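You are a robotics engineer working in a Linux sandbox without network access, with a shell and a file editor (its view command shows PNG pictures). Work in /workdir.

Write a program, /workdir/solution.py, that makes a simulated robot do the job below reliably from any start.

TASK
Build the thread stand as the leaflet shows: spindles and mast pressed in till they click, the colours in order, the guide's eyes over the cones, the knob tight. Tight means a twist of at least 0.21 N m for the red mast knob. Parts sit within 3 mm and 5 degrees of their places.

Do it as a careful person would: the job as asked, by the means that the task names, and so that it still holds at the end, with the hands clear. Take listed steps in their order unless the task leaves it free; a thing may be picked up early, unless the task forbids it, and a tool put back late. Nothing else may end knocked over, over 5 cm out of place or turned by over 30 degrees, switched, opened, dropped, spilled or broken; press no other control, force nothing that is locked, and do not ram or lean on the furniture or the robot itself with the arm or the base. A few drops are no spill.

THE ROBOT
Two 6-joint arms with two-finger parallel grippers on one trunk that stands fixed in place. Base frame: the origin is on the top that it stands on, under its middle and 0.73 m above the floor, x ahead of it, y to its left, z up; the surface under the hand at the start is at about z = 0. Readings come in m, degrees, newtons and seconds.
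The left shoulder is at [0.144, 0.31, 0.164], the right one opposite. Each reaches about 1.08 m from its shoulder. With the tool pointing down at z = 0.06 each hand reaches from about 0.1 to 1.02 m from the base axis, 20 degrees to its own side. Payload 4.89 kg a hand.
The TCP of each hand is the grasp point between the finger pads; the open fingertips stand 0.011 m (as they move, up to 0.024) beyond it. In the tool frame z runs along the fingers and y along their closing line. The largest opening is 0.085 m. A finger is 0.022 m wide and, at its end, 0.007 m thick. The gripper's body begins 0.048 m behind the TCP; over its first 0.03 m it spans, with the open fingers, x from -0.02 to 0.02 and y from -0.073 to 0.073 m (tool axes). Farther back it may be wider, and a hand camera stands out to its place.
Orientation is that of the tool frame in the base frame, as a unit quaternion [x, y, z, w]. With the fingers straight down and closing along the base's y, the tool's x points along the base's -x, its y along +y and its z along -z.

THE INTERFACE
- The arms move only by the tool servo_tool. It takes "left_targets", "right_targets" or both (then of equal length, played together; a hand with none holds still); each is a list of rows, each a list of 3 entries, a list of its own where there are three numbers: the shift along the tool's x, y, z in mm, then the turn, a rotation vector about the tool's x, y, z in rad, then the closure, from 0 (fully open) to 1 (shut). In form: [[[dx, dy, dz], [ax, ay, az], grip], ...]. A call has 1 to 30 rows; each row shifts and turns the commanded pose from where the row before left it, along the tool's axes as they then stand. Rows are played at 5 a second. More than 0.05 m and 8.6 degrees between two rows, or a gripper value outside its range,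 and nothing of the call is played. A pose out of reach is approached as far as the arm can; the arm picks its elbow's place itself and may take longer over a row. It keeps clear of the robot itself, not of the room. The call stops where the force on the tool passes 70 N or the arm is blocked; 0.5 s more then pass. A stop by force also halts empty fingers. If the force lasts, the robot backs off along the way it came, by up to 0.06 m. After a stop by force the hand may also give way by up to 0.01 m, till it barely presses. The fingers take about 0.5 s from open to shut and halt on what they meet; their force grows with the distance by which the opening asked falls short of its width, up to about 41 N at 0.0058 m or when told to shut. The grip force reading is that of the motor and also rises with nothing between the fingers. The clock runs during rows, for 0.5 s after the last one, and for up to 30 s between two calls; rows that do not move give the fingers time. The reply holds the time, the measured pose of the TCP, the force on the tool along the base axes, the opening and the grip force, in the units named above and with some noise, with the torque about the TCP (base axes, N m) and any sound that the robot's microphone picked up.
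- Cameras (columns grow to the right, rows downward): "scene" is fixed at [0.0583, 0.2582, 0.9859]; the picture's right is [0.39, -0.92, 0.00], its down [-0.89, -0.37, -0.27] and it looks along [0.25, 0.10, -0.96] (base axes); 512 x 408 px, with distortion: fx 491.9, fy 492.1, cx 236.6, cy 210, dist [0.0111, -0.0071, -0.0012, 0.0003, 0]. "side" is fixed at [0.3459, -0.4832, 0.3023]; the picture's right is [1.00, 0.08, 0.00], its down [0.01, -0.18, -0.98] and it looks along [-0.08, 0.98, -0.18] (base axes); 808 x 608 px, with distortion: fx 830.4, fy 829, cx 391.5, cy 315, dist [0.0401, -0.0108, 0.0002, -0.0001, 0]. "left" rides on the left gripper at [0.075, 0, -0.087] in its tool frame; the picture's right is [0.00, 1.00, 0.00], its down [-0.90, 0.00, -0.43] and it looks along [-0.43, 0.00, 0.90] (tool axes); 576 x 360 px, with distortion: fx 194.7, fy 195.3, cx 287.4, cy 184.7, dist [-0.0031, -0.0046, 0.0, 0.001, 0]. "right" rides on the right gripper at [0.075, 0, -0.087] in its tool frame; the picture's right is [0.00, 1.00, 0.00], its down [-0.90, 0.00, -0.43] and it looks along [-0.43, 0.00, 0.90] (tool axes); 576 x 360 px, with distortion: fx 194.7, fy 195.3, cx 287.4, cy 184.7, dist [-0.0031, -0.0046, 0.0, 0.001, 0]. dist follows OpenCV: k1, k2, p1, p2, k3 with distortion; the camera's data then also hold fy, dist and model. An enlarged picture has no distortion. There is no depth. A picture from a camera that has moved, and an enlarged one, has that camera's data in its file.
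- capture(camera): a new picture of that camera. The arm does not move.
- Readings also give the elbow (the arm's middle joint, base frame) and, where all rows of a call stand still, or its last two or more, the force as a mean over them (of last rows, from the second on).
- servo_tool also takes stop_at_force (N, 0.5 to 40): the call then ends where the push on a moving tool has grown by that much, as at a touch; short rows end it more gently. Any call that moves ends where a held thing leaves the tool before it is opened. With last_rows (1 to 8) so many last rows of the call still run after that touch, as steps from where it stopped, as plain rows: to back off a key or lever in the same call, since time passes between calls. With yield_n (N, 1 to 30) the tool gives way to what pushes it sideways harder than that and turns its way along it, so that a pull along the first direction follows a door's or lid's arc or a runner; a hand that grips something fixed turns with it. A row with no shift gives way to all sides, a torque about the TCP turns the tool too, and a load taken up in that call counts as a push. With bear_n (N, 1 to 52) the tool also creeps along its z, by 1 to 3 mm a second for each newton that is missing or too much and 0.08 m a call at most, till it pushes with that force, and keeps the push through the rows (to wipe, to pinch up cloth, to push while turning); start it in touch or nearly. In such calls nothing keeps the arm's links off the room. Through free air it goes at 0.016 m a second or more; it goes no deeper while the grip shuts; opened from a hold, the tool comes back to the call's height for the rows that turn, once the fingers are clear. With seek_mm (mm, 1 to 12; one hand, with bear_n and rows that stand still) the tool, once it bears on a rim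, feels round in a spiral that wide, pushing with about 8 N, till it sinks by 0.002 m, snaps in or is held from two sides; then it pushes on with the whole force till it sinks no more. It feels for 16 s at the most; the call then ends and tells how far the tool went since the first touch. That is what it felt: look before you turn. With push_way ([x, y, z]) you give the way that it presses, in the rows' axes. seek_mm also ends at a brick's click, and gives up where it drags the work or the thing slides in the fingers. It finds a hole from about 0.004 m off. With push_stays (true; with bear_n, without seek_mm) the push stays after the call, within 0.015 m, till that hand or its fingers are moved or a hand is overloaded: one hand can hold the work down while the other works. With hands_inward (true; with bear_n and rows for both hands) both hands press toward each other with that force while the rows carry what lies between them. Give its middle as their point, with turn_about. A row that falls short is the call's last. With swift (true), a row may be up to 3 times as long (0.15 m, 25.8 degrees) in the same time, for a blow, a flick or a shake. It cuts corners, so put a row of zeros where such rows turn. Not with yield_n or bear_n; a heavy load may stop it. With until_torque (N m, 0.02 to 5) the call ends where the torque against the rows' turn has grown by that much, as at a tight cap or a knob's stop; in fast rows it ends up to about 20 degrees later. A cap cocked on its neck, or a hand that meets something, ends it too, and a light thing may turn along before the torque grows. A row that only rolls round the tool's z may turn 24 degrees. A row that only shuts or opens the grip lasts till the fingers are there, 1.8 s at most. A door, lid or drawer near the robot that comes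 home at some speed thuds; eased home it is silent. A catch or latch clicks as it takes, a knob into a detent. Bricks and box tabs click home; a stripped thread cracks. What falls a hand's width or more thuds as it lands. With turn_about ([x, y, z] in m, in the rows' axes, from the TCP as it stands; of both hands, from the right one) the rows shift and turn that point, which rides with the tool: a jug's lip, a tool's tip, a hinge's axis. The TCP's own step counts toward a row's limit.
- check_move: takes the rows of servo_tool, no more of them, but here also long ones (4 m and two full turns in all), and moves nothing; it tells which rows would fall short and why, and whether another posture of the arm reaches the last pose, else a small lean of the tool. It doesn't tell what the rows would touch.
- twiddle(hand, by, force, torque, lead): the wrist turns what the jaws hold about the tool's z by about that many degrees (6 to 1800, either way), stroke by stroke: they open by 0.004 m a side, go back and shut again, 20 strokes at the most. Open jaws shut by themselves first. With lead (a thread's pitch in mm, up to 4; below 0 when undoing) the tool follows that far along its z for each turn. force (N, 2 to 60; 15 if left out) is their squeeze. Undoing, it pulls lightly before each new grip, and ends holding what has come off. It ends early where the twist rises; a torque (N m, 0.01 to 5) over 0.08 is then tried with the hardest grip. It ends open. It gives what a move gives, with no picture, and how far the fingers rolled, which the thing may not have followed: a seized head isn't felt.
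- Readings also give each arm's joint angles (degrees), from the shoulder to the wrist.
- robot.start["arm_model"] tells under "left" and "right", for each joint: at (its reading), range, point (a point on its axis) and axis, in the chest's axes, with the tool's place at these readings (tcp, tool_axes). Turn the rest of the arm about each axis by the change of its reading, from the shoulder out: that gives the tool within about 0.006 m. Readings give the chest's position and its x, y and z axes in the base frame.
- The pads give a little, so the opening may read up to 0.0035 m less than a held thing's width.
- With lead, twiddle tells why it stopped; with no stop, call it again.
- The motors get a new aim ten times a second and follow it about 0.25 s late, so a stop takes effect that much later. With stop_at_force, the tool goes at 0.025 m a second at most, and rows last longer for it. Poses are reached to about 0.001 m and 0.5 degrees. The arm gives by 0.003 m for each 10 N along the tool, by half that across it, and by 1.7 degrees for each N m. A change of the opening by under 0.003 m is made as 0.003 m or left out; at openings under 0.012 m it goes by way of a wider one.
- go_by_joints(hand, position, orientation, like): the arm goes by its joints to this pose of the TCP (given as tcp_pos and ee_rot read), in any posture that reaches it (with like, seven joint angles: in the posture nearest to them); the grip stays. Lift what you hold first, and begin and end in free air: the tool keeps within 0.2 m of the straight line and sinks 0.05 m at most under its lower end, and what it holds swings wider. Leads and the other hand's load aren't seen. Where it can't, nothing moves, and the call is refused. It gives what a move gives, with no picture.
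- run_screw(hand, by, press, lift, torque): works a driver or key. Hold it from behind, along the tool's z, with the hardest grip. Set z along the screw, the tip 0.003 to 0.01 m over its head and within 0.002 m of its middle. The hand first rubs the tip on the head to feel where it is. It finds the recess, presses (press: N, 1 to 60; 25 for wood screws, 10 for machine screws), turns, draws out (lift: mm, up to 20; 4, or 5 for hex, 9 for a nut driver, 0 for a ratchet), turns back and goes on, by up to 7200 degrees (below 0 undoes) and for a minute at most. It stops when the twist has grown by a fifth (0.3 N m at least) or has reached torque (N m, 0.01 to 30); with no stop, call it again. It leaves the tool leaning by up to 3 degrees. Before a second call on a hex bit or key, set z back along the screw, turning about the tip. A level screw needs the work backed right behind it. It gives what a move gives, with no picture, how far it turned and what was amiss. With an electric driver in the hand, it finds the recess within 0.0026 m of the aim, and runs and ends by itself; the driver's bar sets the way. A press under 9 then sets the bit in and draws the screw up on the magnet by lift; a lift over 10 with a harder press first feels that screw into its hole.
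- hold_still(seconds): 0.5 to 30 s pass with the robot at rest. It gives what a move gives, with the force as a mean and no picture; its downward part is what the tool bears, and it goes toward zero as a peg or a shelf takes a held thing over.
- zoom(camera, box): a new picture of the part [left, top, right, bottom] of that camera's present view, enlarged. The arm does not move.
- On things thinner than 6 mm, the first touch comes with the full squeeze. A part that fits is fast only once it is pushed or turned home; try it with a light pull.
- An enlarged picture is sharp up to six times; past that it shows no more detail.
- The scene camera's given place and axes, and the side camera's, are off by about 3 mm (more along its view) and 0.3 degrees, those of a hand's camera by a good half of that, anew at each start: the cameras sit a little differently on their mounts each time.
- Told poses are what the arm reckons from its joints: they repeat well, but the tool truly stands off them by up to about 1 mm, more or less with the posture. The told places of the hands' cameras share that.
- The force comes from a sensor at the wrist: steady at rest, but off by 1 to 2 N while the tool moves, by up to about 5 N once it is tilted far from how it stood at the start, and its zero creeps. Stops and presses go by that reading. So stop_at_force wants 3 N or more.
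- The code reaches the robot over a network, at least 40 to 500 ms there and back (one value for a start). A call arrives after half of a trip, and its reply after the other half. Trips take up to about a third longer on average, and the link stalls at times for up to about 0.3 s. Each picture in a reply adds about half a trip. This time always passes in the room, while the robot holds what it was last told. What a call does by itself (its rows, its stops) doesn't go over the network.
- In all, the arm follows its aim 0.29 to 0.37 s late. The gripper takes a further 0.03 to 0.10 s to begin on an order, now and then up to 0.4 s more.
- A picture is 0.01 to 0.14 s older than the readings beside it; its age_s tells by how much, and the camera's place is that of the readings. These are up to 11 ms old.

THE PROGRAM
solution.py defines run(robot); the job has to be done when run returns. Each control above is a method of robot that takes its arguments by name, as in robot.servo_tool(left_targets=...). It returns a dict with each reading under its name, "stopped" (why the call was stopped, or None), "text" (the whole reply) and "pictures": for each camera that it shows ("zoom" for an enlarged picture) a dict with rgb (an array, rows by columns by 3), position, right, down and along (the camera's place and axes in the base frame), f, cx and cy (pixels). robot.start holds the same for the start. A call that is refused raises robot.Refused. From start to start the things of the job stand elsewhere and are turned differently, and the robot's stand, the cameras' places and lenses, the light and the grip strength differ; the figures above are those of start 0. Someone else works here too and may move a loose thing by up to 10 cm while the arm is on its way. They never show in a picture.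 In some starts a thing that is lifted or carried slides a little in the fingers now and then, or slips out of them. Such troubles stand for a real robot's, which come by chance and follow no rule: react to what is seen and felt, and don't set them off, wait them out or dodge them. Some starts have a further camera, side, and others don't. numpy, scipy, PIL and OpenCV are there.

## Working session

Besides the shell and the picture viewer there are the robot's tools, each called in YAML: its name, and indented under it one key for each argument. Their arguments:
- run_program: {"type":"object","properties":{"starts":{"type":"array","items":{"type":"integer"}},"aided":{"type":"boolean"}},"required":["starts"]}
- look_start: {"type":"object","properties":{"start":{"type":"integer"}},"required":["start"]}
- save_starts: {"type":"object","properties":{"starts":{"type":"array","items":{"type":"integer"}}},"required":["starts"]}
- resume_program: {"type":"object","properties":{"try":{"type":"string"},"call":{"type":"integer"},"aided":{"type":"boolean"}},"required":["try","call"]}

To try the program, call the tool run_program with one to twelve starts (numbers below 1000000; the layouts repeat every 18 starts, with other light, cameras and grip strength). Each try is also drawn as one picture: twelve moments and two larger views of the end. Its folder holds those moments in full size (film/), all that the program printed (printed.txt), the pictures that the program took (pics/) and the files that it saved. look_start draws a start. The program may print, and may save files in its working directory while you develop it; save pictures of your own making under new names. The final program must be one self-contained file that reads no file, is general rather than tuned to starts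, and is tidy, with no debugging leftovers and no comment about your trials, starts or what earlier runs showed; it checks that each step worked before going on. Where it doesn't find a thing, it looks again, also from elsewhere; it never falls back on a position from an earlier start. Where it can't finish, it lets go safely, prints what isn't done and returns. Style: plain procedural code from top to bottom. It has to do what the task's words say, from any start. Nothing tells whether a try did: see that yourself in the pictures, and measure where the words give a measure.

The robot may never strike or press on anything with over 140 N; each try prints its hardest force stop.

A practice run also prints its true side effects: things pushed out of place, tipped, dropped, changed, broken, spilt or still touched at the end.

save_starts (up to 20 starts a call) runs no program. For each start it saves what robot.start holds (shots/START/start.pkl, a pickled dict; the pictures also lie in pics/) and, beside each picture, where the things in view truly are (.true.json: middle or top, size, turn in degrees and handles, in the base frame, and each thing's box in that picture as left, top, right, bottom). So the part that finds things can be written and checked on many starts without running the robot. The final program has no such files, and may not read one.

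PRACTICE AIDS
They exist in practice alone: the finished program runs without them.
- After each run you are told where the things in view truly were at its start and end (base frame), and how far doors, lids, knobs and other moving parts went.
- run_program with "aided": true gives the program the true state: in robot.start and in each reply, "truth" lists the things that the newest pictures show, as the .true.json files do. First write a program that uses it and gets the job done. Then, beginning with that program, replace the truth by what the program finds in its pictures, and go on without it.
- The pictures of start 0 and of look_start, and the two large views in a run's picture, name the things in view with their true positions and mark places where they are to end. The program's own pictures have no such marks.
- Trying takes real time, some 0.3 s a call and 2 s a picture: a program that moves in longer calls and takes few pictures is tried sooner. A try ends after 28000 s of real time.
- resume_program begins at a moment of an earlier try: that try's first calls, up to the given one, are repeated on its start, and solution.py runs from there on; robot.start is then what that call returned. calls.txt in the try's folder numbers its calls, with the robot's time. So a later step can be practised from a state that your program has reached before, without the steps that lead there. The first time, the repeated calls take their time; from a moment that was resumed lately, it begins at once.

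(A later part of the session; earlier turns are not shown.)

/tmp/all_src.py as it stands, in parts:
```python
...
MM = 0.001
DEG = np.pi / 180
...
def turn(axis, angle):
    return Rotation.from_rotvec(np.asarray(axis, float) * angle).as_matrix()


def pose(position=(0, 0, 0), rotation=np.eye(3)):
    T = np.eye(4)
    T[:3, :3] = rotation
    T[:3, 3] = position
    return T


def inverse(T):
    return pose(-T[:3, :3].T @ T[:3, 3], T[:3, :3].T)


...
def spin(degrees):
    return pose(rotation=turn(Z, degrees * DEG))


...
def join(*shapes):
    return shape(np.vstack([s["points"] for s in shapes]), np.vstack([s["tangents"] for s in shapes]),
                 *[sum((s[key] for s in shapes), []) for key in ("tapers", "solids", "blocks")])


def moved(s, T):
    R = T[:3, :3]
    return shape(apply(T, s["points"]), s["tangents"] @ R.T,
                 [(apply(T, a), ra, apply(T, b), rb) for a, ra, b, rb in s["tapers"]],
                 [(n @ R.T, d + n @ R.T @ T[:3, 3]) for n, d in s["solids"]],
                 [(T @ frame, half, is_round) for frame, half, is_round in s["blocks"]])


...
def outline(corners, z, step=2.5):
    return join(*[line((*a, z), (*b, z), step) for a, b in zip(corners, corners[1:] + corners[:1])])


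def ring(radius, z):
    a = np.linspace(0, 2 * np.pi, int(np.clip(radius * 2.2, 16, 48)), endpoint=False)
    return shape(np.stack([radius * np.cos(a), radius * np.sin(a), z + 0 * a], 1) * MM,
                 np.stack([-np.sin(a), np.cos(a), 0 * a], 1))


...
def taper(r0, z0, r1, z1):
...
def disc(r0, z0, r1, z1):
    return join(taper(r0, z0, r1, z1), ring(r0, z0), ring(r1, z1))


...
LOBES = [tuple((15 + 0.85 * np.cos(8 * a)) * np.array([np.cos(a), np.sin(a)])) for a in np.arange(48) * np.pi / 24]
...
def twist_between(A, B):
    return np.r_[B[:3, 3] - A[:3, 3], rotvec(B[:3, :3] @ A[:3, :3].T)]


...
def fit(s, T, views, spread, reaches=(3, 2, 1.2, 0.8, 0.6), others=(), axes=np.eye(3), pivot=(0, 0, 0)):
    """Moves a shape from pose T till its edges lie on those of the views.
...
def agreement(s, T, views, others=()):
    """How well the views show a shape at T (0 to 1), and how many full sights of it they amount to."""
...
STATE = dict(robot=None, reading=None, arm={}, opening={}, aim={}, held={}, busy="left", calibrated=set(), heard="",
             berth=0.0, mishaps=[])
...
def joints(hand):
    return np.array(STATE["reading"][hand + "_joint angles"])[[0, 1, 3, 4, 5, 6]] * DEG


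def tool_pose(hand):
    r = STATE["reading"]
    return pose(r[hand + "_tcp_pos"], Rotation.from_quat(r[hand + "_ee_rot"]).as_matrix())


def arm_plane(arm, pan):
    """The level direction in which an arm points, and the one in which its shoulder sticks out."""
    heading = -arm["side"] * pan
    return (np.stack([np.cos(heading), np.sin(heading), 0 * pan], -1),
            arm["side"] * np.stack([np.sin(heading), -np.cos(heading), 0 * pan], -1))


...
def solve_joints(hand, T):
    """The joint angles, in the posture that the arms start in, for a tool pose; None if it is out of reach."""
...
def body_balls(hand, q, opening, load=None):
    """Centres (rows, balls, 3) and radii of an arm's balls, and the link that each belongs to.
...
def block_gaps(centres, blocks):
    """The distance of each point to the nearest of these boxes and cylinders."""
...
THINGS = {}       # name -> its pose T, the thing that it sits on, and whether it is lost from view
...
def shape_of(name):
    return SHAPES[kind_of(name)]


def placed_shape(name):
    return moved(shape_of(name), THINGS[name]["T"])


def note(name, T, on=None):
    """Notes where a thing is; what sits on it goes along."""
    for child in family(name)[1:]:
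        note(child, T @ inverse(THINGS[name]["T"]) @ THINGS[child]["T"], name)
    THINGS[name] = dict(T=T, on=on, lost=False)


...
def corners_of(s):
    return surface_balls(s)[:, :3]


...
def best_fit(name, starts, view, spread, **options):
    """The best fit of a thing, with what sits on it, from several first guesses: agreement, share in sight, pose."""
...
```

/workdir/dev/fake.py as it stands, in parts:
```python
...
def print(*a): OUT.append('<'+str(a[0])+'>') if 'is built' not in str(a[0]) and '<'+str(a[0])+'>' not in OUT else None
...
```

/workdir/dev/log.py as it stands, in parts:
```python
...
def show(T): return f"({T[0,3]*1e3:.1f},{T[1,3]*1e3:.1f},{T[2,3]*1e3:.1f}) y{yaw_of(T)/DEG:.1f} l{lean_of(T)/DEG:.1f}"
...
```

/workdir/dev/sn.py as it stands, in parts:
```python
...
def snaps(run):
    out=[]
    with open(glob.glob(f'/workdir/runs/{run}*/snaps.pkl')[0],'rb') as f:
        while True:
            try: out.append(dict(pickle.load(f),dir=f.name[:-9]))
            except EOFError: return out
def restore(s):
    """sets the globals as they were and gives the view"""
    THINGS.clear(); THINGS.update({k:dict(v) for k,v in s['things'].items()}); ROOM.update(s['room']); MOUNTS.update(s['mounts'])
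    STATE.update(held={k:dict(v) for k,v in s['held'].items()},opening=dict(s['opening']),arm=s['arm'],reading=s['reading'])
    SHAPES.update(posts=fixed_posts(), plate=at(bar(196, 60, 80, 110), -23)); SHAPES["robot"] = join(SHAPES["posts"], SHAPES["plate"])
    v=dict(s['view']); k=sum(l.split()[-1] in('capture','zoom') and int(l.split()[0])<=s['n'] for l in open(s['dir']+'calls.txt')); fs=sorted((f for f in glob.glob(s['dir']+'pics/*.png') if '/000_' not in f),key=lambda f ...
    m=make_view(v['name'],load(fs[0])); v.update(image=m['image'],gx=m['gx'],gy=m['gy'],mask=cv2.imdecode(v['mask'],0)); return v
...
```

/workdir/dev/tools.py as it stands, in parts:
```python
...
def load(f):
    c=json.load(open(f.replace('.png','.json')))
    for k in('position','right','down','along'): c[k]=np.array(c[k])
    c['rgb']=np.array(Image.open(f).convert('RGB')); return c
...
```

```bash
cd /workdir && cat dev/x13.py; cat > dev/d9.py <<'E'
exec(open('/workdir/dev/sn.py').read())
S=snaps('028_start57')
for n,tcps in ((309,[(413.1, 611.1, 66.7),(410.0,620.1,30.7)]),(318,[(415.1,612.3,67),(409.7,620.7,31.3)]),(327,[(423,601.5,63.7),(411.6,617.6,30)])):
    s=[s for s in S if s['n']==n][0]; restore(s); T=tool_pose('left')
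    for p in tcps:
        q=solve_joints('left',pose(np.array(p)*MM,T[:3,:3])); c,r,l=body_balls('left',q,.048)
        print(n,np.round(q/DEG))
        for name in ('guide','mast','pink cone','teal cone','cream cone'):
            g=block_gaps(c,placed_shape(name)['blocks'])[0]-r
            print('   ',name,[(k,round(g[l==k].min()*1e3)) for k in range(4)])
print(STATE['arm']['left'], show(THINGS['base']['T']))
E
python dev/d9.py; grep -l "leant" runs/*/log.txt | while read f; do echo $f $(grep -o "the [a-z]* [a-z ]* leant on [a-z]*" $f | sort | uniq -c); done
```

```text
# forced tip-overs in practice, to try the recovery
DROP = dict(left=dict(spindle=2, holder=1, cone=1, mast=1), done=set(), rng=None)
_carry_over = carry_over
def carry_over(hand, seat):
    load = STATE['held'][hand]; name = load['name']; k = kind_of(name); rng = DROP['rng']
    if DROP['left'].get(k) and name not in DROP['done'] and seat['on'] == 'base':
        for _ in range(300):
            a, b = THINGS[name]['T'][:3, 3], seat_pose(seat)[:3, 3]
            p = (a + (b - a) * rng.uniform(0, 1) + rng.normal(size=3) * .07) * [1, 1, 0]
            T = pose(p + Z * rng.uniform(.025, .05), turn(unit(np.r_[rng.normal(size=2), 0]), dict(holder=65, cone=45).get(k, 30) * DEG) @ (tool_pose(hand) @ load['grip'])[:3, :3])
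            G = T @ inverse(load['grip']); q = solve_joints(hand, G)
            if q is None or cv2.pointPolygonTest(ROOM["area"], p[:2].tolist(), True) < .02 or block_gaps(p, blocks_around(name)) < .04: continue
            if clearance(dict(setting(hand), opening=.07), q)[0] < .01: continue
            try: travel(hand, G)
            except Trouble as t:
                if hand not in STATE['held']: raise
                continue
            DROP['left'][k] -= 1; DROP['done'].add(name); del STATE['held'][hand]; log('DROP', name, show(T))
            set_fingers(hand, load['width'] + .025); slide(hand, backed(name, tool_pose(hand), .02))
            THINGS[name] = dict(T=T, on=None, lost=True)
            DROP[name] = T[:3, 2]
            raise Trouble('dropped ' + name)
    return _carry_over(hand, seat)
_find_fallen = find_fallen
def find_fallen(name, views, spot):
    _find_fallen(name, views, spot); T = THINGS[name]['T']
    if kind_of(name) == 'spindle' and not THINGS[name]['lost'] and name in DROP and lies(T):
        if T[:3, 2] @ DROP.pop(name) > 0: note(name, T @ pose(Z * .09, turn(X, np.pi)))
        log('FLIPPED', name)
def run(robot):
    dev_begin(robot)
    STATE.update(robot=robot, reading=robot.start, opening={hand: 0.085 for hand in HANDS})
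    read_arm_model(robot.start); read_cameras(robot.start); survey(robot.start)
    DROP['rng'] = np.random.default_rng(int(robot.start['pictures']['scene']['position'][0] * 1e5) % 1000)
    steps = list_steps(); bad = []
    while len(steps) > 2:
        persist(save_from_blocking, steps, attempts=1)
        if not persist(do_step, steps, attempts=5):
            bad.append(steps[0][0][0]); log('!! GAVE UP', steps[0][0])
            if any(t['lost'] for t in THINGS.values()) or STATE['held'] or kind_of(bad[-1]) == 'spindle': break
        steps.pop(0)
    persist(withdraw, attempts=2)
    print('failed', bad, 'left', len(steps))
309 [-39.   3. 136. 143. 104.  72.]
    guide [(0, 28), (1, 21), (2, 295), (3, 122)]
    mast [(0, 20), (1, 29), (2, 288), (3, 157)]
    pink cone [(0, 30), (1, 58), (2, 389), (3, 262)]
    teal cone [(0, 99), (1, 112), (2, 406), (3, 154)]
    cream cone [(0, 54), (1, 73), (2, 393), (3, 205)]
309 [-40.   9. 138. 151. 104.  71.]
    guide [(0, 25), (1, 13), (2, 286), (3, 116)]
    mast [(0, 16), (1, 21), (2, 277), (3, 154)]
    pink cone [(0, 28), (1, 56), (2, 382), (3, 251)]
    teal cone [(0, 96), (1, 108), (2, 388), (3, 134)]
    cream cone [(0, 50), (1, 70), (2, 380), (3, 190)]
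318 [-39.   4. 134. 140. 105. -98.]
    guide [(0, 29), (1, 21), (2, 294), (3, 127)]
    mast [(0, 21), (1, 29), (2, 286), (3, 164)]
    pink cone [(0, 30), (1, 58), (2, 388), (3, 270)]
    teal cone [(0, 100), (1, 112), (2, 404), (3, 161)]
    cream cone [(0, 54), (1, 73), (2, 391), (3, 212)]
318 [ -40.    9.  137.  148.  105. -100.]
    guide [(0, 25), (1, 13), (2, 286), (3, 121)]
    mast [(0, 17), (1, 21), (2, 276), (3, 159)]
    pink cone [(0, 28), (1, 56), (2, 382), (3, 257)]
    teal cone [(0, 96), (1, 109), (2, 387), (3, 141)]
    cream cone [(0, 50), (1, 70), (2, 380), (3, 197)]
327 [-28.   9. 132. 138. 120.  96.]
    guide [(0, 54), (1, 38), (2, 287), (3, 91)]
    mast [(0, 50), (1, 48), (2, 279), (3, 147)]
    pink cone [(0, 53), (1, 75), (2, 380), (3, 239)]
    teal cone [(0, 127), (1, 137), (2, 394), (3, 125)]
    cream cone [(0, 82), (1, 96), (2, 382), (3, 179)]
327 [-31.  14. 134. 147. 120.  93.]
    guide [(0, 47), (1, 23), (2, 278), (3, 88)]
    mast [(0, 42), (1, 34), (2, 268), (3, 143)]
    pink cone [(0, 47), (1, 70), (2, 371), (3, 229)]
    teal cone [(0, 121), (1, 130), (2, 376), (3, 106)]
    cream cone [(0, 75), (1, 90), (2, 369), (3, 166)]
{'foot': array([0.06 , 0.42 , 0.164]), 'side': np.float64(1.0), 'shoulder': np.float64(0.13801659), 'fore_offset': np.float64(0.007003089999999969), 'wrist_offset': np.float64(0.13404606), 'upper': np.float64(0.42502273463549783), 'fore': np.float64(0.3919659296418504), 'wrist': np.float64(0.10003274), 'tool': np.float64(0.24194468999999996), 'limits': array([[-2.96705973,  2.96705973],
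       [-1.65806279,  1.95476876],
       [ 0.03490659,  2.86233997],
       [-1.15191731,  4.76474886],
       [-2.96705973,  2.96705973],
       [-3.05432619,  3.05432619]])} (273.3,350.5,0.8) yaw 76.0 lean 0.2
runs/019_start3/log.txt 4 the left upper arm leant on something
runs/019_start4/log.txt 22 the right forearm leant on something
runs/021_start0/log.txt 1 the left wrist leant on something
runs/028_start57/log.txt 4 the left upper arm leant on something
```

```bash
cd /workdir && grep -n -B6 -A3 "leant" runs/019_start3/log.txt | grep -v "grip #\|slid #\|HELD" | cut -c1-190 | head -60; cat > dev/d9.py <<'E'
exec(open('/workdir/dev/sn.py').read())
import matplotlib; 
E
python -c "import matplotlib; print(matplotlib.__version__)"
```

```text
548-  around knob 0.91 1.00 1.0
549-  locate #348 knob a0.91 s1.00 (406.9,624.3,0.2) y14.5 l0.0 d[0.6, -0.1, 0.2, 0.0, -0.0, 6.7]
550-    #349 t445 l n5  [412.5, 611.0, 66.6] F [-0.1, 0.2, 0.8] w48.7 ['head pan, tilt: [44.4, 60.2]']
551-  locate #350 knob a0.83 s1.00 (406.8,624.3,0.4) y16.0 l0.0 d[-0.0, 0.0, 0.2, 0.0, -0.0, 1.4]
552-    #351 t446 l n1  [412.4, 610.9, 66.5] F [0.1, 0.0, 0.9] w48.7 ['head pan, tilt: [44.4, 60.2]']
553-      TRUE white thread guide [0.265, 0.353, 0.228] 74.0 3
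554:    #352 t448 l n8 {'stop_at_force': 5} [408.2, 620.0, 31.1] F [0.2, 0.0, 1.3] w48.7 ['the left upper arm leant on something, up to 14 N', 'head pan, tilt: [44.4, 60.2]']
555:    #353 t449 l n1  [409.1, 620.4, 29.3] F [-0.2, 0.3, 0.8] w48.7 ['the left upper arm leant on something, up to 13 N', 'head pan, tilt: [44.4, 60.2]']
556:    #354 t451 l n1  [408.9, 619.7, 29.2] F [-0.3, 0.3, 1.4] w29.6 ['the left upper arm leant on something, up to 12 N', 'head pan, tilt: [44.4, 60.2]']
557-      TRUE pink thread cone [0.277, 0.281, 0.092] -55.0 0
558-      TRUE black cone holder [0.277, 0.28, 0.052] -164.0 0
559-      TRUE steel spindle [0.277, 0.28, 0.061] 180.0 0
560-      TRUE square mast [0.233, 0.363, 0.13] -106.0 0
561-      TRUE red mast knob [0.407, 0.625, 0.05] 84.0 0
562:    #355 t453 l n4  [409.4, 620.1, 68.9] F [0.0, -0.3, 0.3] w29.6 ['the left upper arm leant on something, up to 9 N', 'head pan, tilt: [44.4, 60.2]']Traceback (most recent call last):
  File "<string>", line 1, in <module>
    import matplotlib; print(matplotlib.__version__)
    ^^^^^^^^^^^^^^^^^
ModuleNotFoundError: No module named 'matplotlib'
```

```bash
cd /workdir && cat > dev/d9.py <<'E'
exec(open('/workdir/dev/sn.py').read())
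# nearest things to the left upper arm's shoulder end in its own frame, over all snaps
def local(q,P):
    arm=STATE['arm']['left']; ahead,out=arm_plane(arm,np.array(q[0])); u=np.sin(q[1])*ahead+np.cos(q[1])*Z; a=np.cos(q[1])*ahead-np.sin(q[1])*Z
    return (P-arm['foot'])@np.stack([u,a,out],1)
rows=[]
for d in sorted(glob.glob('/workdir/runs/0[12][0-9]_start*/snaps.pkl')):
    run=d.split('/')[-2]
    if int(run[:3]) not in (19,24,27,28): continue
    S=[]
    with open(d,'rb') as f:
        while True:
            try: S.append(pickle.load(f))
            except EOFError: break
    best={}
    for s in S:
        if 'arm' not in s: continue
        STATE.update(arm=s['arm'],reading=s['reading']); q=joints('left'); c,r,l=body_balls('left',q,.05)
        for n,t in s['things'].items():
            if t['lost'] or n in [h['name'] for h in s['held'].values()] or 'leaf' in n: continue
            if np.linalg.norm(t['T'][:2,3]-[.06,.42])>.35: continue
            P=corners_of(moved(shape_of(n),t['T'])); g=(np.linalg.norm(P[:,None]-c[0,l<=1],axis=2)-r[l<=1]).min(1); i=g.argmin()
            if g[i]<best.get(n,(0.032,))[0]: best[n]=(g[i],s['n'],np.round(local(q,P[i])*1e3).tolist(),np.round(q[:2]/DEG).tolist())
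    for n,b in best.items(): print(run,n,f'{b[0]*1e3:.0f}',*b[1:])
E
python dev/d9.py
```

```text
019_start3 pink cone 25 286 [-46.0, 36.0, 234.0] [-42.0, -20.0]
019_start3 mast 16 356 [6.0, 84.0, 157.0] [-40.0, 2.0]
019_start3 guide 18 356 [56.0, 74.0, 156.0] [-40.0, 2.0]
019_start5 teal cone 20 326 [-23.0, 83.0, 146.0] [-18.0, 6.0]
019_start7 pink cone 28 386 [-42.0, 66.0, 216.0] [-4.0, -8.0]
019_start8 cream cone 18 262 [-53.0, 22.0, 226.0] [-57.0, -34.0]
024_start14 cream cone 16 77 [-46.0, -33.0, 224.0] [-17.0, -37.0]
024_start14 pink cone 4 366 [-66.0, 29.0, 114.0] [-52.0, -42.0]
024_start14 guide 31 366 [-17.0, 97.0, 115.0] [-52.0, -42.0]
024_start36 spindle 2 14 106 [-70.0, -1.0, 205.0] [-47.0, -35.0]
024_start8 cream cone 18 265 [-52.0, 21.0, 226.0] [-58.0, -34.0]
027_start51 spindle 1 23 440 [-54.0, 73.0, 151.0] [15.0, 4.0]
027_start52 pink cone 30 508 [-49.0, 85.0, 165.0] [-12.0, -11.0]
028_start54 spindle 2 14 109 [-70.0, -2.0, 205.0] [-47.0, -35.0]
028_start57 pink cone 26 253 [-48.0, 43.0, 230.0] [-41.0, -20.0]
028_start57 mast 20 309 [7.0, 88.0, 155.0] [-39.0, 3.0]
028_start57 guide 21 318 [58.0, 77.0, 154.0] [-39.0, 4.0]
028_start59 teal cone 24 259 [-54.0, 74.0, 124.0] [-16.0, -17.0]
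028_start60 teal cone 31 329 [-49.0, 86.0, 124.0] [3.0, -11.0]
028_start61 pink cone 29 400 [-41.0, 68.0, 218.0] [-4.0, -8.0]
028_start69 teal cone 29 426 [-49.0, 83.0, 119.0] [34.0, -11.0]
028_start70 pink cone 29 307 [-49.0, 84.0, 165.0] [-12.0, -12.0]
```

```bash
cd /workdir && awk '/== step knob/,0' runs/028_start69/log.txt | grep -v "around\|slid #\|HELD" | cut -c1-190 | tail -42; cat > dev/d10.py <<'E'
exec(open('/workdir/dev/sn.py').read())
for run in sys.argv[1:]:
    out=[]
    for s in snaps(run):
        if s['name']=='base' and s['what']=='locate' and s['things']['guide']['on']=='base':
            v=restore(s); note('base',s['T']); T=THINGS['guide']['T']
            sh,si,F=best_fit('guide',[T@spin(y) for y in (-3,0,3)],v,(1.5,1.5,.5,3,1,4),axes=T[:3,:3])
            if si>.4: d=twist_between(np.eye(4),inverse(T)@F)/np.repeat([MM,DEG],3); out.append(f"#{s['n']} a{sh:.2f} x{d[0]:.1f} y{d[1]:.1f} sag{d[3]:.1f} yaw{d[5]:.1f}")
    print(run,' | '.join(out[:1]+out[-3:]))
E
python dev/d10.py 028_start69 028_start54 028_start55 028_start56 028_start58 028_start59 028_start60 028_start61 028_start67 028_start70 028_start71
```

```text
      TRUE red mast knob [0.31, 0.11, 0.05] -116.0 0
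    #412 t685 r n5  [310.3, 109.8, 68.6] F [-0.2, -1.2, -1.7] w28.9 
  grip #413 knob a0.75 s0.80 (310.6,109.8,40.4) y-2.0 l0.2 d[0.6, -0.1, -0.2, -0.0, 0.0, -0.0]
    #414 t688 l n4  [209.9, 160.1, 639.5] F [0.1, 0.3, -0.6] w27.6 
      TRUE red mast knob [0.118, 0.165, 0.291] -100.0 0
    #416 t693 r n17  [118.1, 164.5, 307.0] F [-0.8, -0.7, -2.1] w28.3 
  grip #418 knob a0.67 s0.80 (117.5,164.4,280.9) y12.9 l0.3 d[-0.3, -0.2, 1.8, -0.0, 0.1, 0.0]
  accept [2, 0, 4, 1, -5, 0]
  locate #419 base a0.74 s0.97 (136.9,199.4,-0.7) y147.8 l0.3 d[-0.1, -0.0, -0.7, 0.3, 0.0, -0.2]
      TRUE red mast knob [0.124, 0.135, 0.291] -101.0 0
    #420 t697 r n2  [123.7, 135.3, 306.9] F [-0.4, 0.0, -1.6] w28.3 
  tip #421 base a0.88 s0.98 (136.5,199.7,-0.7) y147.8 l0.3 d[-0.4, 0.3, 0.0, -0.0, 0.0, -0.0]
      TRUE red mast knob [0.114, 0.165, 0.287] -100.0 4
    #422 t699 r n2  [114.8, 165.3, 302.8] F [-0.4, -0.4, -2.1] w28.3 
    #423 t700 r n1  [117.5, 165.4, 302.8] F [-0.2, -0.4, -2.3] w28.3 
    #424 t702 r n1  [115.2, 165.3, 302.8] F [0.3, -0.5, -0.9] w28.3 
      TRUE red mast knob [0.115, 0.164, 0.261] -100.0 5
    #425 t703 r n2  [115.6, 164.5, 273.6] F [0.1, -0.2, -2.5] w28.3 
  grip #426 knob a0.80 s0.79 (115.5,164.6,250.6) y12.9 l0.8 d[0.5, 0.1, 1.4, -0.1, 0.5, 0.0]
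      TRUE red mast knob [0.115, 0.165, 0.256] -100.0 4
    #427 t705 r n1  [115.3, 164.6, 268.9] F [0.8, -1.1, -2.1] w28.3 
    #428 t707 r n6 {'stop_at_force': 4} [115.9, 165.3, 266.5] F [0.3, -0.3, -1.3] w28.3 ['stopped in row 4 (right hand): FORCE']
  lowered to 4.4
      TRUE red mast knob [0.115, 0.165, 0.253] -100.0 4
    #429 t708 r n2 {'bear_n': 4} [115.8, 164.9, 266.4] F [3.4, 1.8, 5.8] w28.3 
    #430 t710 r n2 {'bear_n': 4} [116.7, 165.0, 263.8] F [2.2, -0.4, 0.5] w28.3 
  felt to 1.7
      TRUE red mast knob [0.116, 0.165, 0.247] 169.0 0
    #431 t778 r n0 {'by': 1800, 'force': 15, 'torque': 0.28, 'lead': 1.0} [117.6, 164.9, 258.6] F [0.7, 0.5, -2.3] w42.8 ['fingers rolled: 1170.0', 'strokes: 7']
    #432 t839 r n0 {'by': 1800, 'force': 15, 'torque': 0.28, 'lead': 1.0} [117.0, 163.8, 258.9] F [-0.2, -0.4, -2.3] w43.1 ['fingers rolled: 721.0', 'strokes: 6']
      TRUE red mast knob [0.116, 0.164, 0.244] -125.0 0
    #433 t875 r n0 {'by': 1800, 'force': 15, 'torque': 0.28, 'lead': 1.0} [117.2, 164.7, 259.1] F [-0.6, 0.2, -2.0] w45.6 ['fingers rolled: 280.0', 'strokes: 4', 'stopped: the twist at the w
    #434 t877 r n1  [117.1, 164.8, 259.4] F [-0.6, 0.0, -2.0] w29.3 
    #435 t878 r n30 {'until_torque': 0.3} [117.2, 164.7, 259.4] F [-0.7, -1.1, -0.6] w28.9 ['stopped in row 3 (right hand): the torque grew by the amount asked']
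    #436 t880 r n1  [117.1, 164.7, 259.4] F [0.0, 0.0, -1.8] w47.7 
  twist [0.04, -0.01, -0.33] stopped in row 3 (right hand): the torque grew by the amount asked; the commanded pose is now the measured one
    #437 t881 r n1  [117.1, 164.7, 259.3] F [-0.3, 0.1, -1.4] w47.7 
    #438 t882 r n3  [118.9, 165.7, 307.7] F [0.2, -0.6, -1.9] w47.7 
  locate #439 base a0.64 s0.94 (136.4,198.6,-0.5) y148.2 l0.2 d[-0.1, -1.1, -0.5, -0.2, 0.1, 0.4]
  locate #440 knob a0.80 s1.00 (115.8,164.4,234.7) y166.2 l0.5 d[-0.3, -1.5, 1.0, 0.7, -0.2, 18.0]
    #441 t886 l n4  [209.5, 159.9, 679.1] F [0.2, 0.7, -0.7] w27.6 
    #442 t888 r n4  [105.6, 165.6, 322.2] F [0.1, 0.2, -1.8] w47.7 
028_start69 #379 a0.96 x-0.2 y0.4 sag2.5 yaw0.0 | #379 a0.96 x-0.2 y0.4 sag2.5 yaw0.0 | #419 a0.84 x-0.2 y0.2 sag2.3 yaw0.2 | #439 a0.88 x-0.5 y0.9 sag-0.8 yaw-4.1
028_start54 #353 a0.98 x-0.1 y0.3 sag2.6 yaw-0.0 | #353 a0.98 x-0.1 y0.3 sag2.6 yaw-0.0 | #373 a0.93 x-0.0 y0.3 sag2.6 yaw-0.1 | #389 a0.96 x-0.0 y-0.0 sag0.1 yaw-0.0
028_start55 #344 a0.96 x0.1 y0.2 sag1.9 yaw-0.1 | #344 a0.96 x0.1 y0.2 sag1.9 yaw-0.1 | #383 a0.87 x0.3 y0.1 sag1.8 yaw-0.1 | #399 a0.89 x0.2 y-0.1 sag-0.5 yaw-0.2
028_start56 #304 a0.98 x-0.0 y0.1 sag1.8 yaw0.0 | #396 a0.95 x-0.0 y-1.8 sag2.8 yaw-0.3 | #421 a0.91 x-0.0 y0.1 sag2.0 yaw-0.0 | #437 a0.92 x-0.0 y-0.1 sag-0.2 yaw-0.1
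028_start58 #301 a0.95 x-0.1 y-0.1 sag1.9 yaw-0.0 | #310 a0.93 x-0.0 y-0.6 sag2.2 yaw-0.1 | #353 a0.90 x-0.0 y0.1 sag2.0 yaw-0.0 | #369 a0.89 x0.1 y0.0 sag-0.4 yaw-0.0
028_start59 #310 a0.97 x0.1 y0.2 sag2.4 yaw0.0 | #320 a0.89 x0.4 y0.0 sag2.0 yaw-0.1 | #365 a0.86 x0.1 y0.1 sag2.2 yaw0.0 | #382 a0.82 x0.2 y0.0 sag-0.2 yaw-0.2
028_start60 #334 a0.97 x0.1 y0.4 sag2.5 yaw-0.3 | #334 a0.97 x0.1 y0.4 sag2.5 yaw-0.3 | #375 a0.90 x-0.1 y0.1 sag2.0 yaw-0.2 | #395 a0.92 x0.3 y0.2 sag-0.2 yaw-0.3
028_start61 #331 a0.99 x-0.1 y0.3 sag2.3 yaw-0.1 | #331 a0.99 x-0.1 y0.3 sag2.3 yaw-0.1 | #381 a0.91 x-0.0 y0.3 sag2.5 yaw-0.1 | #399 a0.94 x0.1 y-0.0 sag0.0 yaw-0.3
028_start67 #333 a0.97 x-0.1 y0.3 sag2.2 yaw0.0 | #333 a0.97 x-0.1 y0.3 sag2.2 yaw0.0 | #375 a0.92 x-0.1 y0.3 sag2.5 yaw0.0 | #391 a0.95 x0.0 y-0.0 sag0.1 yaw-0.1
028_start70 #331 a0.91 x-0.0 y0.4 sag2.5 yaw0.1 | #331 a0.91 x-0.0 y0.4 sag2.5 yaw0.1 | #375 a0.88 x-0.0 y0.2 sag1.7 yaw-0.0 | #391 a0.87 x0.0 y0.0 sag-0.2 yaw-0.0
028_start71 #333 a0.96 x-0.2 y-0.2 sag2.7 yaw0.1 | #342 a0.92 x-0.1 y-0.6 sag2.5 yaw0.1 | #386 a0.88 x-0.0 y0.2 sag2.1 yaw0.1 | #403 a0.92 x0.1 y-0.0 sag-0.2 yaw-0.2
```

```bash
cd /workdir
cp -r src keep/src_028; cat > dev/d11.py <<'E'
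exec(open('/workdir/dev/sn.py').read())
S=snaps('028_start57'); FL=pose(Z*.02,turn(X,np.pi))
vs=[restore([s for s in S if s['n']==n][0]) for n in (379,383,385)]; T=[s for s in S if s['n']==385][0]['T']@FL
def knob(zl,zh,rh,zt): return join(outline(LOBES,zt),outline(LOBES,zl),dict(taper(14.2,zl,14.2,zt),tapers=[],blocks=[]),disc(rh,0,rh,zh),ring(3.1,0))
for zl in (4,5,6,7):
  for zt in (18.5,19.5):
    for rh,zh in ((7,4),(7.5,4),(7,5),(7,6),(7.5,5)):
        s=knob(zl,zh,rh,zt); F=max((fit(s,T@spin(y),vs,(4,4,.3,.5,.5,5)) for y in (0,15,-15)),key=lambda F:agreement(s,F,vs)[0]); print(zl,zt,rh,zh,f'{agreement(s,F,vs)[0]:.3f}',show(F))
E
python dev/d11.py | sort -k5 -r | head -8; sed -n 1,60p dev/tools.py
```

```text
5 19.5 7.5 5 0.835 (304.8,23.4,20.1) yaw -20.7 lean 179.1
5 19.5 7.5 4 0.822 (304.8,23.4,20.0) yaw -20.2 lean 178.9
5 18.5 7.5 5 0.793 (304.9,23.5,20.2) yaw -20.7 lean 179.4
5 18.5 7.5 4 0.769 (304.9,23.6,20.1) yaw -20.7 lean 179.2
4 18.5 7.5 5 0.764 (304.9,23.5,19.7) yaw -20.7 lean 179.7
4 19.5 7.5 4 0.763 (304.8,23.5,19.7) yaw -20.8 lean 179.2
4 18.5 7.5 4 0.762 (304.9,23.5,19.7) yaw -20.2 lean 179.6
4 19.5 7.5 5 0.760 (304.9,23.4,19.8) yaw -20.8 lean 179.3
import json,glob,pickle,sys,time,numpy as np,cv2
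from PIL import Image
src=''.join(open(f).read() for f in sorted(glob.glob('/workdir/src/*.py')))
exec(compile(src,'/tmp/all_src.py','exec')); open('/tmp/all_src.py','w').write(src)
def load(f):
    c=json.load(open(f.replace('.png','.json')))
    for k in('position','right','down','along'): c[k]=np.array(c[k])
    c['rgb']=np.array(Image.open(f).convert('RGB')); return c
def overlay(view,items,k=1.0,others=(),label=None,crop=False):
    im=cv2.resize(np.clip(view['image'],0,255).astype('u1'),None,fx=k,fy=k,interpolation=cv2.INTER_CUBIC)
    allp=[]
    for s,T in items:
        p,t,_=visible_edges(view,moved(s,T),others)
        if not len(p): continue
        u,n,sc=edge_pixels(view,p,t); off,pw=seek_edges(view,u,n,max(1,.5e-3*np.median(sc))); allp.append(u)
        for a,o,w in zip(u,off,pw):
            ok=w>2 and abs(o)<max(1,.5e-3*np.median(sc))
            cv2.circle(im,tuple(np.round(((a+.5)*k-.5)*16).astype(int).tolist()),14,(0,255,0) if ok else (255,0,255),-1,cv2.LINE_AA,4)
    if label: cv2.putText(im,label,(4,14),0,.45,(255,255,0),1,cv2.LINE_AA)
    return im
def sheet(ims,cols,w,out='/workdir/v/a.png'):
    ims=[cv2.resize(i,(w,int(i.shape[0]*w/i.shape[1])),interpolation=cv2.INTER_AREA if i.shape[1]>w else cv2.INTER_CUBIC) for i in ims]
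    rows=[ims[i:i+cols] for i in range(0,len(ims),cols)]
    W=np.zeros((sum(max(i.shape[0] for i in r) for r in rows),w*cols,3),'u1');y=0
    for r in rows:
        for j,i in enumerate(r): W[y:y+i.shape[0],j*w:(j+1)*w]=i
        y+=max(i.shape[0] for i in r)
    Image.fromarray(W).save(out)
def P(x,y,z,yaw=0): return pose((x,y,z),turn(Z,yaw*DEG))
def show(T): return f"({T[0,3]*1e3:.1f},{T[1,3]*1e3:.1f},{T[2,3]*1e3:.1f}) yaw {yaw_of(T)/DEG:.1f} lean {lean_of(T)/DEG:.1f}"
def revive(v):
    v=dict(v); im=v['image'].astype('f4')+.5; v['image']=im; v['gx'],v['gy']=cv2.Scharr(im,-1,1,0)/32,cv2.Scharr(im,-1,0,1)/32; return v
```

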